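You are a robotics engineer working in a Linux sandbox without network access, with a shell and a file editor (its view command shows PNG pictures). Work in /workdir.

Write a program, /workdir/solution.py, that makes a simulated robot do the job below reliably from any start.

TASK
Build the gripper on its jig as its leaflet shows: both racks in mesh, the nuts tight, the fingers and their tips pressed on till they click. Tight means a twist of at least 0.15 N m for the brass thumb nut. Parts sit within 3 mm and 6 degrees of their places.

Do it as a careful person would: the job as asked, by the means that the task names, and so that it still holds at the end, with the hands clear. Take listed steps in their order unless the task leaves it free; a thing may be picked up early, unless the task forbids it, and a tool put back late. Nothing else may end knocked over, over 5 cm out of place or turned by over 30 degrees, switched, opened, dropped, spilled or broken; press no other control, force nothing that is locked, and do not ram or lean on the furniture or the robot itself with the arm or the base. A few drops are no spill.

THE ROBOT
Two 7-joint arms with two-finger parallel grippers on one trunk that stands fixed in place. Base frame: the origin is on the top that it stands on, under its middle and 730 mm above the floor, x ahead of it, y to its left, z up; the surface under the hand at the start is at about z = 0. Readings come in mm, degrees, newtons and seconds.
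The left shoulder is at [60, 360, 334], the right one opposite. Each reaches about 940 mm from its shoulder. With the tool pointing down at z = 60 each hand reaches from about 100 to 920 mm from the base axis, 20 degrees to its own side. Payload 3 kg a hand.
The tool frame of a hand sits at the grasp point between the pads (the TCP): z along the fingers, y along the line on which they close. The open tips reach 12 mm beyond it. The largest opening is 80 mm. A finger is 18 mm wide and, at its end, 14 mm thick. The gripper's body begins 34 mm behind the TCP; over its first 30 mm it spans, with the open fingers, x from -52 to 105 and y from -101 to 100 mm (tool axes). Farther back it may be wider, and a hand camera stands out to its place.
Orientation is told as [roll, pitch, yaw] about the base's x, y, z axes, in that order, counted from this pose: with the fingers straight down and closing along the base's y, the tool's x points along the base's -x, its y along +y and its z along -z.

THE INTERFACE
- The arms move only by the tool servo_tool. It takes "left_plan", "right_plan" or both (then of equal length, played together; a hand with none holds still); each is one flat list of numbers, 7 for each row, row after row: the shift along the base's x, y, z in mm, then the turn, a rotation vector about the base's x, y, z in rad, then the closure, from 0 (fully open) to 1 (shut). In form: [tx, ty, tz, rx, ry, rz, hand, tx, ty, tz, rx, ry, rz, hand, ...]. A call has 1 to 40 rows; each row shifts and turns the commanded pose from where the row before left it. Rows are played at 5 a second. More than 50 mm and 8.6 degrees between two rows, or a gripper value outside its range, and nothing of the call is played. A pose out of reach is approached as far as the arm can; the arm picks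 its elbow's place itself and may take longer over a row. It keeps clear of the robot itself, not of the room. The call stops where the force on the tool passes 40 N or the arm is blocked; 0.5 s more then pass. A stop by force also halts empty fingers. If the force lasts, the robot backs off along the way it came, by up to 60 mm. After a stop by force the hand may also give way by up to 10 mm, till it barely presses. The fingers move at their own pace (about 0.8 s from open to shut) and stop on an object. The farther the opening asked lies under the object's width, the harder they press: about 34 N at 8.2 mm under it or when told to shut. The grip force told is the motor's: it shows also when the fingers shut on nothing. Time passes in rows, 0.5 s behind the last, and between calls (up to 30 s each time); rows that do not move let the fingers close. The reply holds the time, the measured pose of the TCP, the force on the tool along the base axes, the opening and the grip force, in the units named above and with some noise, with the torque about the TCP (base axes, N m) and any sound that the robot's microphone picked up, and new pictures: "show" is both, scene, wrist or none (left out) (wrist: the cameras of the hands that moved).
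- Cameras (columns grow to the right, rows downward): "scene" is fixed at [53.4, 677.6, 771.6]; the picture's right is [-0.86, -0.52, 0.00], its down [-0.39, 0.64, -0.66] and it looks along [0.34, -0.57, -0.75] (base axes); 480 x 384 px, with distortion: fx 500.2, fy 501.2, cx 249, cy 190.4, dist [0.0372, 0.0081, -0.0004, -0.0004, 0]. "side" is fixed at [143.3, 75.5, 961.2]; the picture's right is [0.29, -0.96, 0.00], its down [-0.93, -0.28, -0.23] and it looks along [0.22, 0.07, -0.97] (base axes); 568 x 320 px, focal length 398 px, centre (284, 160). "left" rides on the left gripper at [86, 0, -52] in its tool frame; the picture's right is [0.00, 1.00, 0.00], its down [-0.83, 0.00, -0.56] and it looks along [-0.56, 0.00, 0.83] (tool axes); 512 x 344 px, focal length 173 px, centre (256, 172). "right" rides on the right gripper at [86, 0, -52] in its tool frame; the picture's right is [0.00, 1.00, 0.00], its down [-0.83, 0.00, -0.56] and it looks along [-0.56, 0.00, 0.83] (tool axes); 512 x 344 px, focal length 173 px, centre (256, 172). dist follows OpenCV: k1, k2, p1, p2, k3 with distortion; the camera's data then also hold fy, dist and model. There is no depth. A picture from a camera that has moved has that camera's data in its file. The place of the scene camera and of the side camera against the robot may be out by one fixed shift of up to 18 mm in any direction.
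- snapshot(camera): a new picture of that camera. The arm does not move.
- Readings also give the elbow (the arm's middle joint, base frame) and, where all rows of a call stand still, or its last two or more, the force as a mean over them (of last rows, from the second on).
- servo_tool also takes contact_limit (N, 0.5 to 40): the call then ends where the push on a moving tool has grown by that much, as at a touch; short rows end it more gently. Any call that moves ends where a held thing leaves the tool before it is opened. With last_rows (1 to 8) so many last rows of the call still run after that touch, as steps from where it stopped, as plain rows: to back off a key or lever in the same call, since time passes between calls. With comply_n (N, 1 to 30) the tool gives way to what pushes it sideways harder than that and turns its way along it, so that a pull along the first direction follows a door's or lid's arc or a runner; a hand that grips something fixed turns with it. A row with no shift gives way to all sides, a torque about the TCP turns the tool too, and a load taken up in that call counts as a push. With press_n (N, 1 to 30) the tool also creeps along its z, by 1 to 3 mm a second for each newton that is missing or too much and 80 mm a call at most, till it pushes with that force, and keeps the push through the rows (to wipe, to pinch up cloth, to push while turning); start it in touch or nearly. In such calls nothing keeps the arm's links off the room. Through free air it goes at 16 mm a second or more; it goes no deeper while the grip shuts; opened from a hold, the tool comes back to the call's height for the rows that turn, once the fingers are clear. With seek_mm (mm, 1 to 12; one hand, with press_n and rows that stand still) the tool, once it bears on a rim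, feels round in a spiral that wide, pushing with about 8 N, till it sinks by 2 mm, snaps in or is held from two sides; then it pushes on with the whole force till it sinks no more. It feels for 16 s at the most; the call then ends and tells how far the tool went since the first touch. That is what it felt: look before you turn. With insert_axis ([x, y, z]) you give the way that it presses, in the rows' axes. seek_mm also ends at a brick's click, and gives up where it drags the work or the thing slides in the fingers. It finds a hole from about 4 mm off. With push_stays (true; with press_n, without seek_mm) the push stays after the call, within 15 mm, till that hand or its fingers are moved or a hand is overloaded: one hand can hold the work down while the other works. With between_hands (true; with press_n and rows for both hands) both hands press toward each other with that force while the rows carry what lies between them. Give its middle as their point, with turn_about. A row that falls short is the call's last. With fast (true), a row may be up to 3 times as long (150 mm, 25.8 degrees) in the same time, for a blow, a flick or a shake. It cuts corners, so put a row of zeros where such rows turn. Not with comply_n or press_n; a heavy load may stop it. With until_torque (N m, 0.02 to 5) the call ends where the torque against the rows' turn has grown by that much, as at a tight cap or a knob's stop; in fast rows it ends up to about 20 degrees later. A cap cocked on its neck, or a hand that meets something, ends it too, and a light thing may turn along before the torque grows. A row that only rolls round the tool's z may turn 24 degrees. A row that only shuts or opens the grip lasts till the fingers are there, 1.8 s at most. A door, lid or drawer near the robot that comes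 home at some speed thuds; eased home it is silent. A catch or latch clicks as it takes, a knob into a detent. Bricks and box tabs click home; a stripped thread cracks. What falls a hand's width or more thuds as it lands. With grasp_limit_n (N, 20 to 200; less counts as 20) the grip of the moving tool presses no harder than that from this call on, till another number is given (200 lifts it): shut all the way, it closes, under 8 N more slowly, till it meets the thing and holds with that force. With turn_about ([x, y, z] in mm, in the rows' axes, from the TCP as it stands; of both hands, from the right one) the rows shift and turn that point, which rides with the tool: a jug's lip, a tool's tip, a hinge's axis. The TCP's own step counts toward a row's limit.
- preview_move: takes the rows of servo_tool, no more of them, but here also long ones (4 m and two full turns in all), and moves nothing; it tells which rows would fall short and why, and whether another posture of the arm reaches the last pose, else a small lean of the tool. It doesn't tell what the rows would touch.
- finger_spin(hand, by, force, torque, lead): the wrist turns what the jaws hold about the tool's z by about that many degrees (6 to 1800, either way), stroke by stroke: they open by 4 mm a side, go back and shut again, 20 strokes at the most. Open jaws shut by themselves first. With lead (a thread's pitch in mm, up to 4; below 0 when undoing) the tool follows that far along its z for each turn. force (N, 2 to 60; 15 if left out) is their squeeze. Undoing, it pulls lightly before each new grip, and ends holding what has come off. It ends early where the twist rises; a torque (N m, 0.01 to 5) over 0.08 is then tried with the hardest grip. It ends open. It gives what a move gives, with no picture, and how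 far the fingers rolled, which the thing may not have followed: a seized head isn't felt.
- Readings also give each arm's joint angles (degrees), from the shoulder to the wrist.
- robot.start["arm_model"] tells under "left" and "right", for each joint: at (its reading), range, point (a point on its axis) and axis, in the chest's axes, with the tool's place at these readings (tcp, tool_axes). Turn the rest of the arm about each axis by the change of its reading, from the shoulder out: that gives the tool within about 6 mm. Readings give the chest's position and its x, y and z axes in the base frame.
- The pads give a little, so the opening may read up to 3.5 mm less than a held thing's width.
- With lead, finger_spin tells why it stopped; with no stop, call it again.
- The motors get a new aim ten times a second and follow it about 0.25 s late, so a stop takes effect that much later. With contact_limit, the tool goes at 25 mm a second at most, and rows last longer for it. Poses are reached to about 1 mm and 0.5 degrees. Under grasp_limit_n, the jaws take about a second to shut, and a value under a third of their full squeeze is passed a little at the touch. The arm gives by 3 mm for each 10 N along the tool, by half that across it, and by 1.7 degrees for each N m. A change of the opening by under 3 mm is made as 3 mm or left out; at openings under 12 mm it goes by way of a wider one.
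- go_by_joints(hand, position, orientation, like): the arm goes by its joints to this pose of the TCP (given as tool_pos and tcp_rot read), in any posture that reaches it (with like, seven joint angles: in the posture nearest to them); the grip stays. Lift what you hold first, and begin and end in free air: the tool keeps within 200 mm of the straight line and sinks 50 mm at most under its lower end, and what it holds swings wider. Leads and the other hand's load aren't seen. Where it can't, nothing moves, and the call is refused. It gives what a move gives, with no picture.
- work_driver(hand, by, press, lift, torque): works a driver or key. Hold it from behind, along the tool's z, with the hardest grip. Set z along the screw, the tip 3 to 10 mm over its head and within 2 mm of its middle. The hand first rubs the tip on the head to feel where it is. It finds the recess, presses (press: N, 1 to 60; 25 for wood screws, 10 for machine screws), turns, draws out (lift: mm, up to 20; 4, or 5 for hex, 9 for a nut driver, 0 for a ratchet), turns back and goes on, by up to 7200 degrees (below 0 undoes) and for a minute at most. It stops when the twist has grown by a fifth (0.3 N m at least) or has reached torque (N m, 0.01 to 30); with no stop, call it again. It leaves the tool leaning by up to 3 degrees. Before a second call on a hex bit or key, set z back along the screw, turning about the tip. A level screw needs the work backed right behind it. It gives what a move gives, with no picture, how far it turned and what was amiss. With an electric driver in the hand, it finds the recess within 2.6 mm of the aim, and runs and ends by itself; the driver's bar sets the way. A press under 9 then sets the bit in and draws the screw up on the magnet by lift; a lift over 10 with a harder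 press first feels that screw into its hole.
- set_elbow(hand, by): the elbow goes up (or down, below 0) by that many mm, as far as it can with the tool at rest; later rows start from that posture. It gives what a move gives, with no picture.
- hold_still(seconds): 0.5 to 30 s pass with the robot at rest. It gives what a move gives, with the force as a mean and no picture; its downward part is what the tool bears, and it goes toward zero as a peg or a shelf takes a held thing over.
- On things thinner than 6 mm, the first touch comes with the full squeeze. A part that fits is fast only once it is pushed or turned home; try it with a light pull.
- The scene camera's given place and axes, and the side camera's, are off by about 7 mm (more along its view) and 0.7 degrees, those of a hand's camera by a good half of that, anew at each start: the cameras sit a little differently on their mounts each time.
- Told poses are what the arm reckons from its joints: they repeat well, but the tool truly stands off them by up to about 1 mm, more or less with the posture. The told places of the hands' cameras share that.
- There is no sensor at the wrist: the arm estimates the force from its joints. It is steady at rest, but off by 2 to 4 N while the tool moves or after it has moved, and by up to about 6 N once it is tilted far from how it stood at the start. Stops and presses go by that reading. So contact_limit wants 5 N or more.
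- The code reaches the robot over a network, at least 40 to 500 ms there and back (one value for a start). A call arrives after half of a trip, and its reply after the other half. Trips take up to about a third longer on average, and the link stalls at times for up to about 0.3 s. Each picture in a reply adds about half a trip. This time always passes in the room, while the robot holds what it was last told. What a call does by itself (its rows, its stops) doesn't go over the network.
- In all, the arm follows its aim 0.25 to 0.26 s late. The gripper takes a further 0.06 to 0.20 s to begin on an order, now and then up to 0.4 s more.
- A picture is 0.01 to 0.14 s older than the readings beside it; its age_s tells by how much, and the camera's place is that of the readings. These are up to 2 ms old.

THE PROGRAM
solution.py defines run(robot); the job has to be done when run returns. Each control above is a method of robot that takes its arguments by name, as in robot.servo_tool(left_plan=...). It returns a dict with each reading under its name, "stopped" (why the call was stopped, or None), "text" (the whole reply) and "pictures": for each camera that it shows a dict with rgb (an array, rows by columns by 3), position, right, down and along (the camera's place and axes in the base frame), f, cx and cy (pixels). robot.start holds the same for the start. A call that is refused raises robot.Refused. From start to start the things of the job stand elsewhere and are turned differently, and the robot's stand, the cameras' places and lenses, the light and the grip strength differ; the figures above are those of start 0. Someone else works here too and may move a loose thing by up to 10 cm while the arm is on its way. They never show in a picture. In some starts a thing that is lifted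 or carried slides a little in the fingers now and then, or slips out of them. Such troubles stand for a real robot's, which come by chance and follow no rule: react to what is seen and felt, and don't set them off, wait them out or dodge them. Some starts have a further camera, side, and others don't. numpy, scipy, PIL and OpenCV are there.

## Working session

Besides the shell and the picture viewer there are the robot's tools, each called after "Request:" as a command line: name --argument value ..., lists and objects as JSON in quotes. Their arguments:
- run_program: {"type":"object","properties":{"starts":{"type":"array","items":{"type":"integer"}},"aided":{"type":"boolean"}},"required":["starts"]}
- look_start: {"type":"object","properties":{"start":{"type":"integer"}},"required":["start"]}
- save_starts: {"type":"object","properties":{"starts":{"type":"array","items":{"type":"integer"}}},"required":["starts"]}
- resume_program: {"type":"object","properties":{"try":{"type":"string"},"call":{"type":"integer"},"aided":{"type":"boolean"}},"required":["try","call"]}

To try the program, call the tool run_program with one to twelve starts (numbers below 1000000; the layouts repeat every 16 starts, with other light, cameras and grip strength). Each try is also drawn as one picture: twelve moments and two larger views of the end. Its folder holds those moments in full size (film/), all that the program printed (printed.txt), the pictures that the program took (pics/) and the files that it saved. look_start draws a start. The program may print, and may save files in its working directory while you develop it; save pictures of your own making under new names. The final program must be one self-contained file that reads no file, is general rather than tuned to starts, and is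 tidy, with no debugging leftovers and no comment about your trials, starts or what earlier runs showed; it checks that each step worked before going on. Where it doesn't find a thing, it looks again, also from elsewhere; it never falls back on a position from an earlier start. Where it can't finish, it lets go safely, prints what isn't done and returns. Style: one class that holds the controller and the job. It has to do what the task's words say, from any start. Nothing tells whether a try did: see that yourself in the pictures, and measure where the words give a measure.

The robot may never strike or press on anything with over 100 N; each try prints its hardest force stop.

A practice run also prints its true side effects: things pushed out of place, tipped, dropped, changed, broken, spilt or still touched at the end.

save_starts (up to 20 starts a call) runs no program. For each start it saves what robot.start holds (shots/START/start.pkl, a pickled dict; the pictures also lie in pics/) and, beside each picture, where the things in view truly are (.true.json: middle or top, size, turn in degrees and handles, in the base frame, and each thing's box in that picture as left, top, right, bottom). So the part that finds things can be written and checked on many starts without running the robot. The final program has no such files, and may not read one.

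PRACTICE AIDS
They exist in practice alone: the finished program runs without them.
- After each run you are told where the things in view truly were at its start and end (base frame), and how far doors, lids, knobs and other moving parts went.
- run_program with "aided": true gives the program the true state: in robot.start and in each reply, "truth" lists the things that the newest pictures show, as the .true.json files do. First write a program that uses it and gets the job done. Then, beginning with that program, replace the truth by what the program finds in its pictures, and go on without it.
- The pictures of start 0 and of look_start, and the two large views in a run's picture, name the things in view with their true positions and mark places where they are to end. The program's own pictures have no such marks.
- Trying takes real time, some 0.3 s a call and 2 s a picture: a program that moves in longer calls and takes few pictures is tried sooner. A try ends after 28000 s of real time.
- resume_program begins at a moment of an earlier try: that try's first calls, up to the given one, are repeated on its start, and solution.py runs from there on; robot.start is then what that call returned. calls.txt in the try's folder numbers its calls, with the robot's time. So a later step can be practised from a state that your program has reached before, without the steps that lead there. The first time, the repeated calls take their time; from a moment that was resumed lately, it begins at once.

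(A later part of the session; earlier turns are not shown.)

```bash
cd /workdir/dev; cat a_geom.py b_parts.py c_vision.py
```

```text
from contextlib import suppress
from functools import lru_cache
from itertools import chain, product
from types import SimpleNamespace

import cv2
import numpy as np
from scipy.linalg import block_diag
from scipy.ndimage import grey_dilation
from scipy.spatial import ConvexHull
from scipy.spatial.transform import Rotation

EX, EY, EZ = np.eye(3)


# ---------------------------------------------------------------- poses (4 x 4, mm)

def pose(position=(0, 0, 0), rotation=np.eye(3)):
    result = np.eye(4)
    result[:3, :3], result[:3, 3] = rotation, position
    return result


def turn(axis, degrees):
    return pose(rotation=Rotation.from_rotvec(np.radians(degrees) * unit(axis)).as_matrix())


def shift(x, y, z):
    return pose((x, y, z))


def inverse(p):
    return pose(-p[:3, :3].T @ p[:3, 3], p[:3, :3].T)


def apply(p, points):
    return np.asarray(points, float) @ p[:3, :3].T + p[:3, 3]


def unit(v):
    v = np.asarray(v, float)
    return v / (np.linalg.norm(v, axis=-1, keepdims=True) + 1e-12)


def rotvec(matrix):
    return Rotation.from_matrix(matrix[:3, :3]).as_rotvec()


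def nudged(p, step):
    """The pose shifted by step[:3] and turned about its own origin by step[3:], in outer axes."""
    return pose(p[:3, 3] + step[:3], Rotation.from_rotvec(step[3:]).as_matrix() @ p[:3, :3])


def difference(a, b):
    """The step that nudges pose a onto pose b."""
    return np.r_[b[:3, 3] - a[:3, 3], rotvec(b[:3, :3] @ a[:3, :3].T)]


# ---------------------------------------------------------------- solids

def prism(outline, z0, z1, top=None, cut=False):
    low = np.c_[outline, np.full(len(outline), z0)].astype(float)
    high = np.c_[outline if top is None else top, np.full(len(outline), z1)].astype(float)
    edges = [(ring[i - 1], ring[i]) for ring in (low, high) for i in range(len(ring))]
    return SimpleNamespace(corners=np.r_[low, high], edges=edges + list(zip(low, high)), cut=cut, round=None)


def rectangle(x0, x1, y0, y1):
    return [(x0, y0), (x1, y0), (x1, y1), (x0, y1)]


def box(x0, x1, y0, y1, z0, z1, cut=False):
    return prism(rectangle(x0, x1, y0, y1), z0, z1, cut=cut)


def rod(x, y, radius, z0, z1, top=None, cut=False):
    top = radius if top is None else top
    angles = np.linspace(0, 2 * np.pi, 16 if radius < 15 else 40, endpoint=False)
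    circle = np.c_[np.cos(angles), np.sin(angles)]
    solid = prism([x, y] + radius * circle, z0, z1, [x, y] + top * circle, cut)
    solid.edges, solid.round = [], (x, y, radius, top, z0, z1)
    return solid


def edgeless(solid):
    """The solid as a stand-in for something ragged: it takes up room, but has no edges to look for."""
    solid.edges, solid.round = [], None
    return solid


def edge_samples(solids, spacing):
    points, tangents = [], []
    for solid in solids:
        for a, b in solid.edges:
            count = max(1, int(np.linalg.norm(b - a) / spacing + 0.3))
            points += [a + (b - a) * (i + 0.5) / count for i in range(count)]
            tangents += [unit(b - a)] * count
        if solid.round:
            x, y, r0, r1, z0, z1 = solid.round
            for radius, z in ((r0, z0), (r1, z1)):
                for a in np.linspace(0, 2 * np.pi, 4 * max(2, int(1.6 * radius / spacing + 0.4)), endpoint=False):
                    points.append([x + radius * np.cos(a), y + radius * np.sin(a), z])
                    tangents.append([-np.sin(a), np.cos(a), 0])
    return np.array(points), np.array(tangents)


def body(solids, spacing=2.0):
    """A rigid body made of convex solids, some of them cut out, with points along its creases."""
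    planes = [np.unique(np.round(ConvexHull(s.corners).equations, 5), axis=0) for s in solids]
    for plane, solid in zip(planes, solids):
        plane[:, 3] -= 0.02 if solid.cut else 0.005
    corners = np.concatenate([s.corners for s in solids if not s.cut])
    b = SimpleNamespace(planes=np.concatenate(planes), first=np.cumsum([0] + [len(p) for p in planes[:-1]]),
                        cut=np.array([s.cut for s in solids]), hull=corners[ConvexHull(corners).vertices],
                        rounds=[s.round for s in solids if s.round and not s.cut], spacing=spacing, solids=solids,
                        pieces=[(plane, s.corners) for plane, s in zip(planes, solids) if not s.cut])
    b.alone = [(b, np.eye(4))]
    b.middle = (corners.min(0) + corners.max(0)) / 2
    b.radius = np.linalg.norm(corners - b.middle, axis=1).max()
    points, tangents = edge_samples(solids, spacing)
    across = unit(np.cross(tangents, np.where(np.abs(tangents[:, 2:]) > 0.9, EX, EZ)))
    other = np.cross(tangents, across)
    filled = sum(depth_outside(b, points + 0.45 * (np.cos(a) * across + np.sin(a) * other)) < 0
                 for a in (np.arange(12) + 0.5) * np.pi / 6)
    b.crease = filled % 6 > 0
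    b.points, b.tangents = points[b.crease], tangents[b.crease]
    return b


def depth_outside(b, points):
    """Roughly the signed distance of points from a body, never more than the true one."""
    each = np.maximum.reduceat(points @ b.planes[:, :3].T + b.planes[:, 3], b.first, axis=1)
    distance = each[:, ~b.cut].min(1)
    return np.maximum(distance, -each[:, b.cut].min(1)) if b.cut.any() else distance


def first_hit(b, eye, rays):
    """How far along each ray (as a multiple of it) the body begins; inf where it is missed."""
    slope = rays @ b.planes[:, :3].T
    slope[np.abs(slope) < 1e-9] = 1e-9
    t = -(b.planes[:, :3] @ eye + b.planes[:, 3]) / slope
    enter = np.maximum.reduceat(np.where(slope < 0, t, 0), b.first, axis=1)
    leave = np.minimum.reduceat(np.where(slope > 0, t, np.inf), b.first, axis=1)
    hit = enter[:, ~b.cut]
    for k in np.flatnonzero(b.cut):
        hit = np.where((hit >= enter[:, k, None]) & (hit < leave[:, k, None]), leave[:, k, None], hit)
    return np.where(hit < leave[:, ~b.cut], hit, np.inf).min(1)


def outline_of_rounds(b, eye):
    points, tangents = [np.zeros((0, 3))], [np.zeros((0, 3))]
    for x, y, r0, r1, z0, z1 in b.rounds:
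        offset = eye[:2] - [x, y]
        count = int((z1 - z0) / b.spacing)
        reach = (r0 + (r1 - r0) * (eye[2] - z0) / (z1 - z0)) / (np.linalg.norm(offset) + 1e-9)
        if count and abs(reach) < 0.9:
            along = (np.arange(count)[:, None] + 0.5) / count
            for side in (-1, 1):
                a = np.arctan2(offset[1], offset[0]) + side * np.arccos(reach)
                low, high = (np.array([x + r * np.cos(a), y + r * np.sin(a), z]) for r, z in ((r0, z0), (r1, z1)))
                points.append(low + along * (high - low))
                tangents.append(np.tile(unit(high - low), (count, 1)))
    return np.concatenate(points), np.concatenate(tangents)


# ---------------------------------------------------------------- the robot's and the bench's shapes (mm)

SIDES = {'left': 1, 'right': -1}
DOWN = pose(rotation=np.diag([-1.0, 1, -1]))
FINGER_BOXES = [((-9, 0, -6), (9, 14.5, 12)), ((-10.5, 4, -16), (10.5, 21, -6)), ((-10.5, 4, -36), (10.5, 27, -16))]
HAND_BOXES = [((-27, -103, -50), (27, 103, -32.5)), ((-53, -103, -128), (35, 103, -43)),
              ((69, -18, -85), (101, 18, -49)), ((35, -12, -128), (106, 12, -58))]
WRIST_RADIUS, SKIM = 62, 1.4
JAW = body([box(-10, 10, -0.5, 16, -7, 13),
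            prism(rectangle(-11.5, 11.5, 10, 30), -24, -6, rectangle(-10.5, 10.5, 5, 18)),
            box(-11.5, 11.5, 4, 30, -40, -22)], 50)
PALM = body([box(-30, 30, -110, 110, -90, -32)], 200)
FOOT = np.array([(-90, -70), (60, -97), (110, -55), (132, 0), (110, 55), (60, 97), (-90, 70)])
TRUNK = body([rod(10, 0, 52, 0, 62), box(-110, 74, -29, 29, 85, 130), rod(5, 0, 24, 130, 700)]
             + [solid for y in (-360, 360) for solid in (rod(60, y, 72, 0, 400), prism(FOOT + [0, y], 0, 25))], 500)
LEAFLET = body([prism(rectangle(0, 193, -210, 210), 0, 262, rectangle(140, 150, -210, 210))], 12)
SURROUNDINGS = body([box(-500, 500, -900, -440, 0, 110), box(150, 500, -900, -430, 0, 265), box(350, 700, -1200, 1000, 0, 900)], 2000)
BLOCK_HEIGHT = 12
BLOCK = body([box(-49.5, 49.5, -12, 12, -BLOCK_HEIGHT, 0)], 12)
CELL, MAP_CORNER, MAP_SIZE = 2.0, np.array([-200.0, -800]), (560, 880)

JIG = body([box(-70, 70, -55, 55, 0, 7.8), rod(0, 0, 44.3, 7.8, 26), rod(0, 0, 13.05, 20, 26, cut=True)]
           + [rod(0, y, 2.85, 26, 90.5) for y in (-33, 33)]
           + [rod(x, y, 4, 7.8, 8.2) for x in (-59.5, 59.5) for y in (-44.5, 44.5)], 3)


# ---------------------------------------------------------------- the parts, each with its origin at its foot

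PITCH = 2 * np.pi
BOTH = (-1, 1)
MOTOR = body([rod(0, 0, 12, 0, 24.8), rod(0, 0, 12.45, 24.8, 39.3), rod(0, 0, 3, 39.3, 62.5)])
HOUSING = body([box(-23.3, 23.3, -40.2, 40.2, 0, 35), rod(0, 0, 13.2, 0, 35, cut=True)]
               + [rod(0, 33 * s, 3.43, 0, 35, cut=True) for s in BOTH], 2.5)
GUIDE = body([box(-57.9, 57.9, -23.5, 23.5, 0, 4), box(-9, 9, -40.5, 40.5, 0, 4), rod(0, 0, 3.5, 0, 4, cut=True)]
             + [solid for s in BOTH for solid in (box(-57.9, 57.9, *sorted((19.7 * s, 23.5 * s)), 4, 13.4),
                                                  box(*sorted((15 * s, 57.9 * s)), -7.6, 7.6, 4, 13.4),
                                                  rod(0, 33 * s, 7.75, 4, 14), rod(0, 33 * s, 3.46, 0, 14, cut=True))], 3)
PINION = body([edgeless(rod(0, 0, 10.5, 0, 9.3)), rod(0, 0, 7.05, 9, 23.6), rod(0, 0, 3.2, 9, 23.6, cut=True)], 1.6)
RACK = body([box(-28.3, 28.3, -5.5, 1.35, 0, 9.5), box(-26.4, -14.3, -5.45, 2.7, 9.5, 30.4),
             prism(rectangle(-26.4, -14.3, -5.45, 2.7), 30.4, 31.7, rectangle(-25.2, -15.5, -4.25, 1.5))]
            + [prism(np.array([(-2.2, 1.35), (-0.8, 5.5), (0.8, 5.5), (2.2, 1.35)]) + [i * PITCH, 0], 4, 5.7) for i in range(-3, 5)])
COVER = body([box(-57.9, 57.9, -23.45, 23.45, 0, 6), box(-9, 9, -40.8, 40.8, 0, 6), rod(0, 0, 7.7, 0, 6, cut=True)]
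             + [solid for s in BOTH for solid in (box(*sorted((4.4 * s, 52.75 * s)), *sorted((10.5 * s, 19.5 * s)), 0, 6, True),
                                                  rod(0, 33 * s, 3.25, 0, 6, cut=True))], 3)
NUT = body([rod(0, 0, 7, 0, 3.3), rod(0, 0, 9.85, 3.3, 15.9), rod(0, 0, 3.25, 0, 15.9, cut=True)], 1.6)
FINGER = body([box(-9, 9, -24.8, 7.4, 0, 15.9), box(-8.55, -0.55, -24, -5.9, 15.9, 61.3), box(-6.3, 6.3, -4.3, 4.3, 0, 13, True),
               edgeless(prism(rectangle(-1, 8.5, -18, -12), 15.9, 39.5, rectangle(-1, -0.55, -18, -12)))])
TIP = body([box(-6.7, 6.7, -12.1, 12.1, 0.2, 21.7), box(-4.35, 4.35, -9.35, 9.35, 0, 17, True)], 1.6)


# ---------------------------------------------------------------- pictures

def told_place(picture):
    u, _, vt = np.linalg.svd(np.array([picture['right'], picture['down'], picture['along']], float).T)
    return pose(picture['position'], u @ vt)


def make_view(picture, mount, tool, opening):
    """A hand camera's picture, with the hand's own fingers as things that hide the rest."""
    told, rgb = told_place(picture), np.asarray(picture['rgb'])
    hiders = [(JAW, tool @ turn(EZ, a) @ shift(0, opening / 2, 0)) for a in (0, 180)] + [(PALM, tool)]
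    return SimpleNamespace(told=told, camera=told @ mount, tool=tool, f=float(picture['f']), rgb=rgb, hiders=hiders,
                           centre=np.array([picture['cx'], picture['cy']]) - 0.5,
                           image=cv2.GaussianBlur(np.sqrt(rgb.astype(np.float32) + 4), (0, 0), 0.5))


def project(view, points):
    local = apply(inverse(view.camera), points)
    return local[..., :2] / np.maximum(local[..., 2:], 1e-3) * view.f + view.centre


def in_picture(view, pixels, border=4):
    size = np.array(view.rgb.shape[1::-1]) - 1
    return np.all((pixels > border) & (pixels < size - border), axis=-1)


def unhidden(view, points, hiders):
    eye = view.camera[:3, 3]
    seen = np.ones(len(points), bool)
    for b, p in hiders:
        rays = points - eye
        to_middle = apply(p, b.middle) - eye
        near = seen & (np.linalg.norm(np.cross(unit(rays), to_middle), axis=1) < b.radius)
        if near.any():
            hit = first_hit(b, apply(inverse(p), eye), rays[near] @ p[:3, :3])
            seen[near] = hit > 1 - 0.7 / np.linalg.norm(rays[near], axis=1)
    return seen


def visible_edges(b, p, view, hiders):
    """Points on the body's edges that the view shows: in space, in the picture, and the edge's normal there."""
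    points, tangents = outline_of_rounds(b, apply(inverse(p), view.camera[:3, 3]))
    points, tangents = apply(p, np.r_[b.points, points]), np.r_[b.tangents, tangents] @ p[:3, :3].T
    pixels = project(view, points)
    keep = in_picture(view, pixels) & (np.abs(np.sum(unit(points - view.camera[:3, 3]) * tangents, axis=1)) < 0.96)
    keep[keep] = unhidden(view, points[keep], [*view.hiders, *hiders])
    along = unit(project(view, points[keep] + 0.5 * tangents[keep]) - pixels[keep])
    return points[keep], pixels[keep], along[:, ::-1] * [-1, 1]


def sample(image, pixels, method=cv2.INTER_LINEAR):
    pixels = np.asarray(pixels, np.float32)
    return cv2.remap(image, pixels[..., 0], pixels[..., 1], method, borderMode=cv2.BORDER_REPLICATE)


def find_edges(view, pixels, normals, window):
    """For each pixel, how far along its normal the likeliest edge lies, and how clear that edge is (0 to 1)."""
    steps = np.arange(-window - 1, window + 1.01, 0.5)
    line = pixels[:, None] + steps[:, None] * normals[:, None]
    side = 0.8 * normals[:, None, ::-1] * [1, -1]
    left, middle, right = (sample(view.image, line + k * side, cv2.INTER_CUBIC) for k in (-1, 0, 1))
    profile = (left + middle + right) / 3
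    slope = np.linalg.norm(profile[:, 2:] - profile[:, :-2], axis=2)
    askew = np.linalg.norm(left - right, axis=2)[:, 2:-2] / 1.6
    before, here, after = slope[:, :-2], slope[:, 1:-1], slope[:, 2:]
    clarity = np.clip((here - 1.2 * askew - 0.12) / 0.6, 0, 1) * (here >= after) * (here > before)
    merit = clarity * np.minimum(here, 3) ** 0.3 * np.exp(-0.5 * (steps[2:-2] / (0.6 * window)) ** 2)
    at = np.arange(len(pixels)), merit.argmax(1)
    bend = np.minimum(before[at] - 2 * here[at] + after[at], -1e-6)
    return steps[2:-2][at[1]] + np.clip(0.25 * (before[at] - after[at]) / bend, -0.25, 0.25), clarity[at]


def edge_equations(group, p, view, window, hiders=()):
    """Rows that tie a step of a group's pose, and one of the camera's mount, to the offsets of the edges found."""
    bodies = [(b, p @ offset) for b, offset in group]
    points, pixels, normals = map(np.concatenate, zip(*(visible_edges(*one, view, [*bodies, *hiders]) for one in bodies)))
    if not len(points):
        return np.zeros((0, 12)), np.zeros(0), np.zeros(0)
    local = apply(inverse(view.camera), points)
    inner = np.c_[normals, -np.sum(normals * local[:, :2], axis=1) / local[:, 2]] * view.f / local[:, 2:]
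    outer = inner @ view.camera[:3, :3].T
    rows = np.c_[outer, np.cross(points - p[:3, 3], outer), -inner, -np.cross(local, inner)]
    return (rows, *find_edges(view, pixels, normals, window))


def robust_step(equations, pull, offset, window, sway=0.35):
    """Least squares over views that each may stand `sway` mm off, with a prior `pull` towards `offset`."""
    step, slack = np.zeros(len(pull)), [np.zeros(3)] * len(equations)
    for _ in range(5):
        normal, side, parts = pull.copy(), pull @ offset, []
        for (rows, offsets, clarity), s in zip(equations, slack):
            rows, moves = rows[:, :len(pull)], rows[:, :3]
            weight = 2 * clarity / (1 + ((offsets - rows @ step - moves @ s) / (0.27 * window)) ** 2)
            own = np.linalg.inv(moves.T @ (moves * weight[:, None]) + np.eye(3) / sway ** 2)
            shared, own_side = rows.T @ (moves * weight[:, None]), moves.T @ (weight * offsets)
            normal += rows.T @ (rows * weight[:, None]) - shared @ own @ shared.T
            side += rows.T @ (weight * offsets) - shared @ own @ own_side
            parts.append((own, shared, own_side))
        step = np.linalg.solve(normal, side)
        slack = [own @ (own_side - shared.T @ step) for own, shared, own_side in parts]
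    return step


def agreement(equations, within=0.9):
    """The share of a body's visible edges that the pictures bear out."""
    found = np.concatenate([np.minimum(2 * clarity, 1) * (np.abs(offsets) < within) for _, offsets, clarity in equations])
    return found.sum() / (len(found) + 6)


def stiffness(spread, axes=np.eye(3)):
    """A prior for a pose step from its spreads along and about the given axes (mm, degrees)."""
    frame = np.kron(np.eye(2), axes)
    return frame @ np.diag(np.r_[spread[:3], np.radians(spread[3:])] ** -2.0) @ frame.T


def fit_pose(group, start, views, pull, windows=(4, 3, 2, 1.5, 1.5), hiders=(), sway=0.3):
    """The pose near `start` at which the edges of a group of bodies lie on those of the pictures, and their agreement."""
    p = start
    for window in windows:
        equations = [edge_equations(group, p, view, window, hiders) for view in views]
        p = nudged(p, robust_step(equations, pull, difference(p, start), window, sway))
    return p, agreement([edge_equations(group, p, view, 1.5, hiders) for view in views])


def fit_mount(group, start, views, mount):
    """Fits a group's pose and the way the camera sits on the hand together. Returns both, and their agreement."""
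    p, pull = start, block_diag(stiffness([8, 8, 1.5, 0.3, 0.3, 4]), stiffness([3, 3, 7, 0.4, 0.4, 0.4]))
    for window in (8, 6, 4, 3, 2, 1.5, 1.5, 1.5):
        for view in views:
            view.camera = view.told @ mount
        equations = [edge_equations(group, p, view, window) for view in views]
        step = robust_step(equations, pull, np.r_[difference(p, start), difference(mount, np.eye(4))], window)
        p, mount = nudged(p, step[:6]), mount @ nudged(np.eye(4), step[6:])
    return p, mount, agreement(equations)
```

```bash
cd /workdir; cat dev/x_debug.py; for s in 95 96 106; do echo == $s; grep -n -i "slide\|centre" runs/044_start$s/log.txt | tail -22 | cut -c1-220; done
```

```text
# ================= DEBUG (development only)
import pickle, time, traceback
np.set_printoptions(precision=1, suppress=True, linewidth=200)
LOG = open('log.txt', 'w')
CENTRE = {'motor': ('gear motor', (0, 0, 31.5)), 'housing': ('motor housing', (0, 0, 17.5)), 'guide': ('rack guide', (0, 0, 7)), 'pinion': ('brass pinion', (0, 0, 12)), 'cover': ('slotted cover', (0, 0, 3)), 'rack': ('toothed rack', (0, 0, 16)), 'nut': ('brass thumb nut', (0, 0, 8)), 'finger': ('gripper finger', (0, -8.8, 31)), 'tip': ('rubber fingertip', (0, 0, 11))}
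def log(*a): print(*a, file=LOG, flush=True)
def d6(d): return np.r_[d[:3], np.degrees(d[3:])]
import re
def terse(text):
    lines = [l for l in text.split('\n') if l and not l.startswith(('left_', 'right_', 'chest', 'clock', 'Pictures', 'pictures', 'left joints', 'right joints', 'stops so far', '  left', '  right', 'truth'))]
    t = re.sub(r"(left|right) joints allow a turn[^\]]*\]|stops so far: \d+, the hardest at \d+ N|; the commanded[^\n]*", '', ' '.join(lines))
    return t.replace('the force on the tool changed by as much as was asked', 'touch').replace(' (left hand)', '').replace(' (right hand)', '').strip()
class Spy:
    def __init__(s, robot): s.r, s.start, s.Refused, s.n, s.truth, s.B = robot, robot.start, robot.Refused, 0, None, None
    def __getattr__(s, name):
        def call(**k):
            s.n += 1
            r = getattr(s.r, name)(**k)
            if r.get('truth'): s.truth = r['truth']
            opts = {a: b for a, b in k.items() if 'plan' not in a and a not in ('insert_axis', 'hand', 'contact_limit')}
            extra = terse(r['text'])
            if name == 'preview_move':
                if 'fall short' in r['text']: log(f'   #{s.n} preview', r['text'][:110].replace('\n', ' '))
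            elif name != 'snapshot' and (opts or extra) and not (extra.endswith('touch') and not opts):
                h = s.B.hand
                log(f'   #{s.n}', *opts.values(), 'z', r[h + '_tool_pos'][2], 'F', r[h + '_ft_force'], 'w', r[h + '_gripper_width'], '|', extra[:300])
            return r
        return call
G = GripperBuilder
def wrap(name, after):
    f = getattr(G, name)
    def g(self, *a, **k):
        before = {'held': self.held.pose.copy() if self.held else None, 'jig': self.built['jig'].pose.copy() if self.built else None, 'p': [getattr(x, 'pose', None) for x in a if isinstance(x, SimpleNamespace)]}
        r = f(self, *a, **k); after(self, r, before, *a, **k); return r
    setattr(G, name, g)
def vs_truth(B, kind, p):
    T = [t for t in B.robot.truth or [] if t['name'] == CENTRE[kind.name][0]]
    if not T or p is None: return ''
    c = apply(p, CENTRE[kind.name][1]); t = min(T, key=lambda t: np.linalg.norm(c - t['centre']))
    return f"est-true {c - t['centre']} yaw {np.degrees(np.arctan2(p[1, 0], p[0, 0])):.1f}/{t['yaw']} tilt {np.degrees(np.arccos(p[2, 2].clip(-1, 1))):.1f}/{t['tilt']}"
NV = [0]
def dump(B, v, *_):
    v.n = NV[0]; NV[0] += 1
    pickle.dump({'rgb': v.rgb, 'told': v.told, 'camera': v.camera, 'tool': v.tool, 'f': v.f, 'centre': v.centre, 'opening': B.opening(), 'truth': B.robot.truth, 'hand': B.hand,
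                 'things': [(getattr(getattr(t, 'kind', None), 'name', 'jig'), t.pose, t in B.built.values() if False else any(t is u for u in B.built.values())) for t in [*B.built.values(), *B.loose] if t.pose is not None],
                 'held': (B.held.part.kind.name, B.held.pose) if B.held else None}, open(f'view_{v.n:03d}.pkl', 'wb'))
wrap('look', dump)
_fit_pose = fit_pose
LAST = [0, 0]
def fit_pose(*a, **k):
    r = _fit_pose(*a, **k); LAST[:] = round(float(r[1]), 2), LAST[0]; return r
_fit_seated = fit_seated
def fit_seated(*a):
    r = _fit_seated(*a); LAST[0] = round(float(r[1]), 2); return r
wrap('calibrate', lambda B, r, b: log('calibrate', B.hand, d6(difference(np.eye(4), B.mounts[B.hand])), 'jig', d6(difference(turn(EZ, 90), B.built['jig'].pose))))
wrap('survey', lambda B, r, b: log('survey missing', [p.kind.name for p in B.loose if p.pose is None], f'#{B.robot.n}'))
wrap('refit', lambda B, r, b, part, views: log('  refit', part.kind.name, f'v{views[-1].n}', d6(difference(b['p'][0], part.pose)), LAST[0], vs_truth(B, part.kind, part.pose)))
wrap('study', lambda B, r, b, part: b['p'][0] is not part.pose and log('  study', part.kind.name, f'v{NV[0] - 1}', vs_truth(B, part.kind, part.pose)))
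wrap('take', lambda B, r, b, part, plan: r and log('  take', r, plan.hand, 'ROUGH' * plan.rough, 'lean', lean_of(B.tool()).round(), 'w', B.opening(), 'spot', [p[:2, 3].round() for p in plan.spots[:1]], f'#{B.robot.n}'))
wrap('refit_held', lambda B, r, b, view: log('  held', f'v{view.n}', d6(difference(b['held'], B.held.pose)), LAST[1], LAST[0], vs_truth(B, B.held.part.kind, view.tool @ B.held.pose)))
wrap('refit_assembly', lambda B, r, b, views, seat=None, newest=None: seat and log('  assembly', d6(difference(B.jig_as_seen[B.hand], B.built['jig'].pose)), *(['seat', d6(difference(B.built['jig'].pose @ inverse(b['jig']) @ b['p'][0], seat.pose))] if seat is not B.built['jig'] else []), LAST[0]))
wrap('sink', lambda B, r, b, place, *a: log('    sink', a, r, 'at', d6(difference(np.eye(4), inverse(place) @ B.tool() @ B.held.pose))))
wrap('push', lambda B, r, b, place, *a, **k: log('    push', a, 'at', d6(difference(np.eye(4), inverse(place) @ B.tool() @ B.held.pose))))
wrap('sits', lambda B, r, b, part, seat, offset: log('  confirm', r, f'v{NV[0] - 1}', part.pose is not None and d6(difference(seat.pose @ offset, part.pose)), LAST[0], vs_truth(B, part.kind, part.pose)))
wrap('work_on', lambda B, r, b, name, *a: r and log('DONE', name, f"#{B.robot.n} t={B.reading['clock']} cpu={time.process_time():.0f}"))
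wrap('find_again', lambda B, r, b: log('find_again missing', [p.kind.name for p in B.loose if p.pose is None], f'v{NV[0] - 1} #{B.robot.n}'))
wrap('tell_rest', lambda B, r, b, part, least: log('  rest', part.kind.name, *(['none'] if part.pose is None else [part.pose[:3, 3].round(), part.pose[2, :3].round(2), vs_truth(B, part.kind, part.pose)]), f'v{NV[0] - 1}'))
wrap('find_on_assembly', lambda B, r, b: log('  rest on assembly, missing', [p.kind.name for p in B.missing()], f'v{NV[0] - 1}'))
_tumbled = fit_tumbled
def fit_tumbled(kind, *a):
    r = _tumbled(kind, *a); log('  rest tumbled', kind.name, r[0][:3, 3].round(), r[0][2, :3].round(2), round(float(r[1]), 2)); return r
wrap('approach', lambda B, r, b, *a: r and lean_of(B.tool()) < 25 and abs(B.reading[B.hand + '_joint angles'][4]) > 90 and log('  FLIPPED', B.reading[B.hand + '_joint angles']))
wrap('lose', lambda B, r, b, part, point: log('  lose', part.kind.name, point.round(), 'from jig', (point - B.built['jig'].pose[:3, 3])[:2].round()))
wrap('set_down', lambda B, r, b, *a: log('  set_down', B.tool()[:3, 3].round(), f'#{B.robot.n}'))
wrap('tighten', lambda B, r, b, *a: log('  tighten', r, f'#{B.robot.n}'))
wrap('centre_jaws', lambda B, r, b: log('centre', r, f'v{NV[0] - 1} #{B.robot.n}', [(d6(difference(np.eye(4), inverse(B.places()[n]) @ B.built[n].pose)), vs_truth(B, B.built[n].kind, B.built[n].pose)) for n in ('first rack', 'second rack')]))
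SHUT = [0, 0]
def shut(B, r, b, width):
    if width == 0: SHUT[:] = B.opening(), B.tool()[2, 3]
wrap('set_opening', shut)
_print = print
def print(*a, **k):
    _print(*a, **k)
    if not k: log('PRINT', *a, f'v{NV[0] - 1}', 'agreed', LAST[0], *(SHUT if 'gripped' in str(a) else ()))
_shade = hollowness
def hollowness(*a):
    r = _shade(*a); log('    shade', r); return r
def run(robot):
    spy = Spy(robot); spy.B = B = G(spy)
    try: B.build()
    except Exception: log(traceback.format_exc()); print(traceback.format_exc()[-500:])
== 95
261:centre False v129 #958 [(array([14.7, -0.6,  0.1, -2.8,  0.5,  0.2]), 'est-true [0.4 2.3 0.2] yaw 90.8/90.0 tilt 3.2/4'), (array([15.8,  0.2,  0.1, -4. , -0.1,  0. ]), 'est-true [ 1.7 -8.2 -0.1] yaw -89.4/-89.0 tilt 
262:centre False v131 #977 [(array([11.7, -0.2,  0.1, -1.3,  0.1, -0.2]), 'est-true [1.4 9.1 0.2] yaw 90.3/90.0 tilt 1.3/4'), (array([ 7.9,  0.3,  0.1, -3.5, -0. ,  0.2]), 'est-true [ 1.5 -4.3  0.1] yaw -89.2/-90.0 tilt 
263:centre False v133 #995 [(array([ 1.8, -0.8,  0.2, -3.1, -0.1, -0.1]), 'est-true [ 1.4 -0.8  0.4] yaw 90.2/90.0 tilt 3.3/4'), (array([ 3.8,  0.4,  0.1, -3.9,  0. ,  0.1]), 'est-true [ 1.6 -1.2  0.1] yaw -89.5/-89.0 ti
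264:centre False v135 #1014 [(array([ 1.7, -0.7,  0.3, -3.3,  0.2, -0.3]), 'est-true [ 1.4 -0.8  0.3] yaw 90.3/90.0 tilt 3.4/4'), (array([ 2.7,  0.3,  0.1, -4.2, -0. ,  0.1]), 'est-true [ 1.5 -1.1  0.1] yaw -89.3/-89.0 t
265:centre False v137 #1033 [(array([ 1.9, -0.9,  0.3, -3.4, -0.1, -0.3]), 'est-true [ 1.3 -0.7  0.3] yaw 90.2/90.0 tilt 3.7/4'), (array([ 2. ,  0.4,  0.1, -3.9,  0.1,  0.2]), 'est-true [ 1.5 -0.3  0. ] yaw -89.3/-89.0 t
266:centre False v139 #1052 [(array([ 1.9, -0.4,  0.3, -2.8,  0.3, -0.3]), 'est-true [1.  1.5 0.4] yaw 90.3/90.0 tilt 3.3/3'), (array([ 1.2,  0.2,  0.1, -4.4,  0. ,  0.2]), 'est-true [1.4 0.4 0.1] yaw -89.3/-89.0 tilt 3.
267:centre True v141 #1060 [(array([-0. , -0.6,  0.3, -2.5, -0. , -0.2]), 'est-true [ 1.7 -0.6  0.3] yaw 90.1/90.0 tilt 3.0/3'), (array([ 1.2,  0.2,  0.1, -4.6, -0. ,  0.2]), 'est-true [ 1.9  0.5 -0.1] yaw -89.4/-89.0 ti
== 96
321:centre False v142 #1086 [(array([-10.9,  -0. ,   0.1,  -3.1,  -0.3,  -0.2]), 'est-true [  0.2 -10.2  -1.7] yaw 90.5/91.0 tilt 3.6/4'), (array([-9.8,  0.2,  0.3, -2.5,  0.3,  0.1]), 'est-true [ 1.1  6.6 -1.8] yaw -89.
322:centre False v144 #1105 [(array([-0.1,  0.3,  0.1, -3.1, -0.4,  0. ]), 'est-true [-0.2  0.4 -1.8] yaw 90.8/91.0 tilt 3.6/4'), (array([-4.2,  0.5,  0.3, -2.2,  0.4,  0. ]), 'est-true [ 1.4  5.7 -1.7] yaw -89.2/-89.0 t
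323:centre True v146 #1113 [(array([ 0.3, -0.5,  0.1, -3.7, -0.6, -0. ]), 'est-true [ 0.2  0.6 -1.2] yaw 90.8/91.0 tilt 4.3/4'), (array([ 0.5,  0.2,  0.4, -3. ,  0.3,  0. ]), 'est-true [ 1.2  1.  -1.1] yaw -89.2/-89.0 ti
== 106
417:centre True v149 #1191 [(array([ 0.3, -0.3,  0.2, -2.7,  0.2, -0.2]), 'est-true [-0.6 -1.6  0.1] yaw 90.0/90.0 tilt 3.4/4'), (array([ 1.3, -0.1,  0.1, -3.3,  0.1,  0.1]), 'est-true [-0.7  0.  -0.2] yaw -89.7/-89.0 ti
```

```bash
cd /workdir/dev; cat c_search.py d_arm.py | cut -c1-200
```

```text
# ---------------------------------------------------------------- finding things on the green mat

LAYERS = np.arange(3.0, 64, 6)
COLOURS = ('any', 'red', 'orange', 'brass', 'dark', 'grey', 'cream')


def ramp(x, low, high):
    return np.clip((x - low) / (high - low), 0, 1)


def widened(heights, by):
    size = 2 * round(by / CELL) + 1
    return cv2.dilate(heights, cv2.getStructuringElement(cv2.MORPH_ELLIPSE, (size, size)))


def classify(view):
    """For each pixel: whether it shows the room at all, and how well it fits each of COLOURS ('any': not the mat)."""
    rgb = view.rgb.astype(np.float32) + 4
    green = (rgb[..., 1] > 1.12 * rgb[..., 0]) & (rgb[..., 1] > 1.02 * rgb[..., 2])
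    red, light, blue = np.moveaxis(np.log(rgb / np.median(rgb[green] if green.any() else rgb[0], axis=0)), -1, 0)
    warm, cool = red - light, blue - light
    solid = np.maximum(ramp(np.hypot(warm - np.clip(0.2 * light, 0, 0.1), cool), 0.1, 0.2), ramp(light, -1.2, -1.6))
    plain = solid * ramp(warm, 0.7, 0.5) * ramp(cool, -0.2, -0.05)
    rows, columns = np.mgrid[2:rgb.shape[0]:4, 2:rgb.shape[1]:4]
    far = apply(view.camera, np.c_[(np.c_[columns.ravel(), rows.ravel()] - view.centre) / view.f, np.ones(rows.size)] * 500)
    seen = cv2.erode(unhidden(view, far, view.hiders).reshape(rows.shape).astype(np.float32), np.ones((3, 3)))
    return np.dstack([solid, ramp(warm, 0.5, 0.8) * ramp(cool, -0.25, -0.05), ramp(warm, 0.6, 0.85) * ramp(cool, -0.05, -0.25),
                      ramp(warm, 0.95, 0.7) * ramp(cool, -0.1, -0.3), plain * ramp(light, 0.2, -0.3),
                      plain * ramp(light, -0.7, -0.1), plain * ramp(light, -0.8, -0.3) * ramp(cool - 0.4 * warm, 0.05, -0.03),
                      cv2.resize(seen, rgb.shape[1::-1], interpolation=cv2.INTER_NEAREST)]).astype(np.float32)


def make_volume(views, low, high):
    """What the views tell about the space over a piece of the bench: which of it is filled, and in what colour."""
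    corner = MAP_CORNER + CELL * ((np.array(low, float) - MAP_CORNER) // CELL)
    shape = ((high - corner) // CELL).astype(int)
    spots = corner + CELL * (np.moveaxis(np.indices(shape), 0, -1) + 0.5)
    sums = np.zeros((len(LAYERS), *shape, len(COLOURS) + 1), np.float32)
    for view in views:
        classes = classify(view)
        classes[..., :-1] *= classes[..., -1:]
        for layer, z in zip(sums, LAYERS):
            pixels = project(view, np.dstack([spots, np.full(shape, z)]))
            layer += sample(classes, np.clip(pixels, -9, 999)) * in_picture(view, pixels, 1)[..., None]
    count = sums[..., -1]
    filled = 1 - np.clip((count - sums[..., 0]) / np.maximum(0.3 * count, 0.9), 0, 1)
    shares = np.moveaxis(sums[..., :-1] / np.maximum(count, 0.5)[..., None], -1, 0)
    piece = tuple(slice(i, i + n) for i, n in zip(np.round((corner - MAP_CORNER) / CELL).astype(int), shape))
    return SimpleNamespace(corner=corner, spots=spots, piece=piece, filled=filled, colour=dict(zip(COLOURS, filled * shares)))


def make_template(b, rest, coloured=None, spacing=2.5):
    """Points of the layers that the resting body's coloured piece fills, and points that would be seen to be empty."""
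    hull = apply(rest, b.hull)
    across = [np.arange(a - 7, z + 7, spacing) for a, z in zip(hull.min(0)[:2], hull.max(0)[:2])]
    points = np.stack(np.meshgrid(*across, LAYERS[LAYERS < hull[:, 2].max() + 12]), axis=-1).reshape(-1, 3)
    local = apply(inverse(rest), points)
    depth = depth_outside(b, local)
    eyes = apply(inverse(rest), [(0, 0, 300), (170, 0, 280), (-170, 0, 280), (0, 170, 280), (0, -170, 280)])
    missed = sum(np.isinf(first_hit(b, eye, local - eye)) for eye in eyes)
    chosen = [points[mask] for mask in (depth_outside(coloured or b, local) < -0.6, (depth > 1.5) & (depth < 7) & (missed >= 2))]
    return [some[np.random.default_rng(0).permutation(len(some))[:260]] for some in chosen]


def match(volume, template, colour, turns, spots):
    """How well the template fits at each of the spots when turned by each of the turns."""
    inside = volume.colour[colour]
    outside = (volume.filled + inside) / 2
    scores = np.zeros((len(turns), len(spots)), np.float32)
    for values, points, sign in ((inside, template[0], 1), (outside, template[1], -1)):
        for score, p in zip(scores, turns):
            cells = ((spots[:, None] + apply(p, points)[:, :2] - volume.corner) * (1 / CELL)).astype(np.int32)
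            cells = np.clip(cells, 0, np.array(values.shape[1:]) - 1)
            score += sign * values[np.searchsorted(LAYERS, points[:, 2] - 1), cells[..., 0], cells[..., 1]].mean(1)
    return scores


def search(volume, template, colour, span, most):
    """The best few places for a template, well apart, as (score, pose)."""
    middle = template[0].mean(0) * [1, 1, 0]
    template = [points - middle for points in template]
    radius = np.linalg.norm(template[0][:, :2], axis=1).mean()
    layers = np.searchsorted(LAYERS, template[0][:, 2] - 1)
    likely = np.tensordot(np.bincount(layers, minlength=len(LAYERS)) / len(layers), volume.colour[colour], 1)
    stride = int(np.clip(radius / 7, 1, 4))
    likely = cv2.GaussianBlur(likely, (0, 0), 0.4 * radius / CELL)[::stride, ::stride]
    spots = volume.spots[::stride, ::stride][likely > 0.2]
    spots = spots[np.argsort(-likely[likely > 0.2])[:6000]]
    turns = [turn(EZ, a) for a in np.arange(0, span, 12)]
    scores = match(volume, template, colour, turns, spots)
    found = []
    while len(found) < most and scores.size and scores.max() > 0.05:
        i, j = np.unravel_index(scores.argmax(), scores.shape)
        near = spots[j] + np.mgrid[-2:3, -2:3].reshape(2, -1).T * 0.6 * stride
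        finer = [turn(EZ, a) @ turns[i] for a in ((0, -3, 3, -6, 6) if len(turns) > 1 else (0,))]
        fine = match(volume, template, colour, finer, near)
        k, n = np.unravel_index(fine.argmax(), fine.shape)
        found.append((fine.max(), shift(*near[n], 0) @ finer[k] @ shift(*-middle)))
        scores[:, np.linalg.norm(spots - spots[j], axis=1) < 1.5 * radius + 5] = 0
    return found


def find_leaflet(volume, views):
    """The pose of the leaflet's stand, from the edge on which its sloping face meets the mat."""
    points = np.stack(np.meshgrid(np.arange(-19, 20, 2.0), np.arange(-232, 233, 8.0), LAYERS[0]), axis=-1).reshape(-1, 3)
    under = (points[:, 0] > 0) & (np.abs(points[:, 1]) < 210)
    starts = [place @ shift(0, y, 0) @ turn(EZ, a) for _, place in search(volume, [points[under], points[~under]], 'any', 1, 1)
              for y, a in product((0, -12, 12), (0, -2.5, 2.5))]
    fits = [fit_pose(LEAFLET.alone, p, views, stiffness([8, 20, 1, 0.3, 0.3, 3]), (6, 4, 3, 2), sway=1) for p in starts]
    return max(fits, key=lambda fit: fit[1])[0] if fits else None


def strange_heights(volume, known):
    """Heights of the small things on the mat that aren't on the map of known ones. Tape counts for nothing."""
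    tape = cv2.morphologyEx(np.uint8(volume.colour['brass'][0] > 0.4), cv2.MORPH_OPEN, np.ones((25, 1)))
    strange = (volume.filled[0] > 0.5) & (widened(tape, 6) == 0) & (widened(known, 8) == 0)
    _, labels, boxes, _ = cv2.connectedComponentsWithStats(cv2.morphologyEx(np.uint8(strange), cv2.MORPH_OPEN, np.ones((5, 5))))
    small = (boxes[:, 2:4].max(1) * CELL < 150)[labels] & (labels > 0)
    return small * np.minimum(6 * np.cumprod(volume.filled > 0.5, axis=0).sum(0), 30)


def hollowness(view, p, hiders):
    """How much of a dark patch within a rim shows where a tip at p has its socket; None if that is out of sight."""
    x, y = np.mgrid[-11:11.1:0.5, -16:16.1:0.5]
    points, face = apply(p, np.dstack([x, y, 0 * x])), (np.abs(x) < 6) & (np.abs(y) < 11)
    pixels = project(view, points)
    if unit(p[:3, 3] - view.camera[:3, 3]) @ p[:3, 2] < 0.45 or not in_picture(view, pixels).all():
        return None
    if not unhidden(view, points[face][::7], [*view.hiders, *hiders]).all():
        return None
    orange = sample(view.rgb.astype(np.float32), pixels, cv2.INTER_CUBIC) @ [1, -1, 0]
    orange = cv2.GaussianBlur(np.maximum(orange, 0), (0, 0), 0.7) + 4
    rim = np.min([np.rot90(np.maximum.accumulate(np.rot90(orange, k)), -k) for k in range(4)], axis=0)
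    return np.mean(1 - orange[face] / rim[face])


def tooth_turn(views, p):
    """By how many degrees the pinion's teeth are turned against the pose p."""
    angles, radii = np.meshgrid(np.radians(np.arange(0, 360, 2)), (9, 10, 11))
    points = apply(p, np.dstack([radii * np.cos(angles), radii * np.sin(angles), np.full(radii.shape, 5)]))
    waves = 0
    for view in views:
        classes = sample(classify(view), project(view, points))
        waves += np.sum((classes[..., 0] - classes[..., 0].mean()) * classes[..., -1] * np.exp(10j * (angles - np.pi / 10)))
    return np.degrees(np.angle(waves)) / 10


# ---------------------------------------------------------------- the arm

def make_arm(model, chest):
    axes = np.array(model['axis'], float)
    limits = np.radians(model['range'])
    return SimpleNamespace(at=np.radians(model['at']), low=limits[:, 0], high=limits[:, 1], axes=unit(axes),
                           points=np.array(model['point']) + chest,
                           tool=pose(np.array(model['tcp']) + chest, np.array(model['tool_axes']).T))


def forward(arm, joints):
    """For rows of joint angles: a point on each joint's axis, the axes, and the tool's pose."""
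    chain = np.tile(np.eye(4), (len(joints), 1, 1))
    points, axes = np.zeros((2, len(joints), 7, 3))
    for i, (point, axis) in enumerate(zip(arm.points, arm.axes)):
        points[:, i], axes[:, i] = chain[:, :3, :3] @ point + chain[:, :3, 3], chain[:, :3, :3] @ axis
        angle = (joints[:, i] - arm.at[i])[:, None, None]
        cross = np.cross(np.eye(3), axis)
        link = np.tile(np.eye(4), (len(joints), 1, 1))
        link[:, :3, :3] += np.sin(angle) * cross + (1 - np.cos(angle)) * (cross @ cross)
        link[:, :3, 3] = point - link[:, :3, :3] @ point
        chain = chain @ link
    return points, axes, chain @ arm.tool


def solve(arm, goals, joints, rounds=25):
    """Joint angles near the given ones that reach the goals, and whether they do."""
    joints, margin = np.array(joints, float), np.radians(4)
    for _ in range(rounds + 1):
        points, axes, tools = forward(arm, joints)
        twist = Rotation.from_matrix(goals[:, :3, :3] @ tools[:, :3, :3].transpose(0, 2, 1)).as_rotvec()
        error = np.c_[(goals[:, :3, 3] - tools[:, :3, 3]) / 300, twist]
        size = np.linalg.norm(error, axis=1, keepdims=True)
        if size.max() < 1e-3:
            break
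        jacobian = np.concatenate([np.cross(axes, tools[:, None, :3, 3] - points) / 300, axes], axis=2)
        solver = jacobian @ np.linalg.inv(jacobian.transpose(0, 2, 1) @ jacobian + 2e-3 * np.eye(6))
        relax = -0.15 * joints * [0, 0, 1, 0, 0.3, 0, 0] * np.minimum(size * 10, 1)
        error = error * np.minimum(1, 0.5 / (size + 1e-9)) - np.einsum('nij,ni->nj', jacobian, relax)
        joints = np.clip(joints + relax + np.einsum('nij,nj->ni', solver, error), arm.low + margin, arm.high - margin)
    return joints, size[:, 0] < 0.01


def postures(arm, goals):
    """The plain elbow-up posture for each goal, and whether it reaches it."""
    wrist = goals[:, :3, 3] - 200 * goals[:, :3, 2] - arm.points[0]
    joints = np.tile(np.radians([0, 15, 0, 120, 0, 45, 0]), (len(goals), 1))
    bearing, (x, y, z) = np.arctan2(wrist[:, 1], wrist[:, 0]), goals[:, :3, 2].T
    ahead, aside = x * np.cos(bearing) + y * np.sin(bearing), y * np.cos(bearing) - x * np.sin(bearing)
    joints[:, [0, 4]] = np.c_[bearing, np.arctan2(aside, np.maximum(-0.7 * (ahead + z), 0.15))] * np.sign(arm.axes[0, 2])
    _, axes, tools = forward(arm, joints)
    twist = Rotation.from_matrix(goals[:, :3, :3] @ tools[:, :3, :3].transpose(0, 2, 1)).as_quat()
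    middle = (arm.low[6] + arm.high[6]) / 2
    spin = 2 * np.arctan2(np.sum(twist[:, :3] * axes[:, 6], axis=1), twist[:, 3])
    joints[:, 6] = np.clip((spin - middle + np.pi) % (2 * np.pi) - np.pi + middle, arm.low[6], arm.high[6])
    return solve(arm, goals, joints, 40)


def line(a, b, step=40.0, degrees=8.0):
    """Evenly spaced poses from a (left out) to b."""
    change = difference(a, b)
    count = int(max(np.linalg.norm(change[:3]) / step, np.degrees(np.linalg.norm(change[3:])) / degrees) - 1e-6) + 1
    return [nudged(a, change * (i + 1) / count) for i in range(count)]


def raised(p, height):
    return shift(0, 0, height) @ p


def plan_rows(start, path, closure):
    return [float(x) for a, b in zip([start] + path, path) for x in (*difference(a, b), closure)]


def box_surface(low, high, spacing):
    """Points all over the faces of a box."""
    axes = [np.linspace(a, b, int((b - a) / spacing + 0.999) + 1) for a, b in zip(low, high)]
    points = np.stack(np.meshgrid(*axes), axis=-1).reshape(-1, 3)
    return points[(np.isclose(points, low) | np.isclose(points, high)).any(1)]


@lru_cache(maxsize=None)
def hand_points(*openings):
    """Points on the two fingers at each of the openings and on the rest of the hand, in tool axes."""
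    finger = np.concatenate([box_surface(*corners, 5) + [0, opening / 2, 0] for corners in FINGER_BOXES for opening in openings])
    return np.concatenate([finger, finger * [1, -1, 1]] + [box_surface(*corners, 5 if i == 0 else 8) for i, corners in enumerate(HAND_BOXES)])


# ---------------------------------------------------------------- the bench as a map of heights

def draw(heights, b, p, margin=0.0):
    """Raises the map to the top of the body, grown by the margin."""
    for planes, corners in b.pieces:
        corners = apply(p, corners)[:, :2]
        (i0, j0), (i1, j1) = (np.clip((end - MAP_CORNER) // CELL + more, 0, heights.shape).astype(int)
                              for end, more in ((corners.min(0) - 2 * margin, 0), (corners.max(0) + 2 * margin, 1)))
        normals = planes[:, :3] @ p[:3, :3].T
        normals[np.abs(normals[:, 2]) < 1e-6, 2] = 1e-6
        spots = MAP_CORNER + CELL * (np.moveaxis(np.mgrid[i0:i1, j0:j1], 0, -1) + 0.5)
        level = (margin - planes[:, 3] + normals @ p[:3, 3] - spots @ normals[:, :2].T) / normals[:, 2]
        top, bottom = level[..., normals[:, 2] > 0].min(-1), level[..., normals[:, 2] < 0].max(-1)
        heights[i0:i1, j0:j1] = np.maximum(heights[i0:i1, j0:j1], np.where(top >= bottom, top, 0))


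def rolled(heights):
    """How high the middle of a ball as thick as the wrist has to keep over the map."""
    across = np.hypot(*np.mgrid[-7:8, -7:8]) * 5 * CELL
    ball = np.sqrt(np.maximum(WRIST_RADIUS ** 2 - across ** 2, 0))
    coarse = grey_dilation(widened(heights, 8)[2::5, 2::5], footprint=across < WRIST_RADIUS, structure=ball)
    return np.kron(coarse, np.ones((5, 5), np.float32))


@lru_cache(maxsize=None)
def trunk_maps():
    heights = np.zeros(MAP_SIZE, np.float32)
    draw(heights, TRUNK, np.eye(4), 3)
    return heights, rolled(heights)


def make_relief(heights):
    """The map with the robot's trunk, as it is and widened, and for the wrist without the trunk, which the arm avoids."""
    bare = np.maximum(heights, trunk_maps()[0])
    return SimpleNamespace(bare=bare, tight=widened(bare, 4), wide=widened(bare, 10), wrist=rolled(heights))


def headroom(heights, points):
    cells = np.clip((points[..., :2] - MAP_CORNER) * (1 / CELL), 0, np.array(heights.shape) - 1).astype(np.int32)
    return points[..., 2] - heights[cells[..., 0], cells[..., 1]]


def clearance(heights, tools, points):
    """For each tool pose, how high the points that ride with it keep over the map."""
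    return np.concatenate([headroom(heights, points @ some[:, :3, :3].transpose(0, 2, 1) + some[:, None, :3, 3]).min(1)
                           for some in np.array_split(tools, len(tools) // 200 + 1)])


def wrist_clearance(heights, arm, joints):
    """For each posture, how high wrist and forearm keep over the map. A nearly straight wrist may swing far round the tool."""
    points, axes, tools = forward(arm, joints)
    axes *= np.sign(arm.axes[0, 2])
    tip, along, middle, aside = tools[:, :3, 3], tools[:, :3, 2], points[:, 5], 75 * axes[:, 5]
    balls = [tip - depth * along for depth in (150, 215)] + [middle, middle + aside]
    balls += [middle - back * axes[:, 4] + share * aside for back, share in ((70, 0.9), (140, 0.6), (210, 0.2), (290, 0))]
    swing = along * np.radians(110) * ramp(np.degrees(np.abs(joints[:, 5:6])), 45, 10)
    balls += [tip + Rotation.from_rotvec(share * swing).apply(middle - tip) for share in (-1, -0.5, 0.5, 1)]
    return headroom(heights, np.stack(balls, axis=1)).min(1)


def strain(joints):
    """How awkward each posture is: 0 when easy, 1 or more when the arm may not get there."""
    _, shoulder, swing, elbow, _, wrist, spin = np.degrees(joints).T
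    return np.max([0 * elbow, (elbow - 150) / 19, (55 - elbow) / 30, (20 - wrist) / 42, (wrist - 120) / 50,
                   (np.abs(spin + 45) - 130) / 27, (np.abs(swing) - 30) / 50, (shoulder - 75) / 20], axis=0)


def upper_hull(values):
    """The lowest row of values, bent only downward, that lies nowhere under the given ones."""
    count = len(values)
    corners = np.r_[np.c_[np.arange(count), values], [[0, values.min() - 1], [count - 1, values.min() - 1]]]
    kept = np.union1d(ConvexHull(corners).vertices, [0, count - 1])
    kept = kept[kept < count]
    return np.interp(np.arange(count), kept, values[kept])


def lowest(poses, points):
    """For each pose, the height of the lowest of the points that ride with it."""
    return (poses[..., 2, :3] @ points[ConvexHull(points).vertices].T).min(-1) + poses[..., 2, 3]


def crowding(relief, tools, opening, floor):
    """For each tool pose: 0 with plenty of room round the hand, more with little, inf if it would touch anything."""
    points, result = hand_points(opening), np.full(len(tools), np.inf)
    some = np.flatnonzero((tools[:, 2, 2] < -0.15) & (np.abs(tools[:, 2, 1]) < 0.3))
    some = some[lowest(tools[some], points) > floor + SKIM]
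    for heights, sparse in ((relief.bare, points[::23]), (relief.bare, points[points[:, 2] > -45]), (relief.tight, points[points[:, 2] < -40])):
        some = some[clearance(heights, tools[some], sparse) > 0.3]
    result[some] = sum(0.7 * (clearance(heights, tools[some], points[::3]) < 0.3) for heights in (relief.tight, relief.wide))
    return result


def awkwardness(arm, relief, tools, lift):
    """For each tool pose: how hard the arm finds it, there and `lift` mm higher; inf if it can't get there."""
    if not len(tools):
        return np.zeros(0)
    joints, reached = postures(arm, tools)
    above, also = solve(arm, raised(tools, lift), joints, 8)
    worst, room = np.maximum(strain(joints), strain(above)), wrist_clearance(relief.wrist, arm, joints)
    costs = 1.5 * worst ** 2 + ramp(room, 25, 0) + 1.2 * (wrist_clearance(trunk_maps()[1], arm, joints) < 0)
    return np.where(reached & also & (worst < 1) & (room > 0), costs, np.inf)


def lean_of(tools):
    return np.degrees(np.arccos(np.clip(-tools[..., 2, 2], -1, 1)))
```

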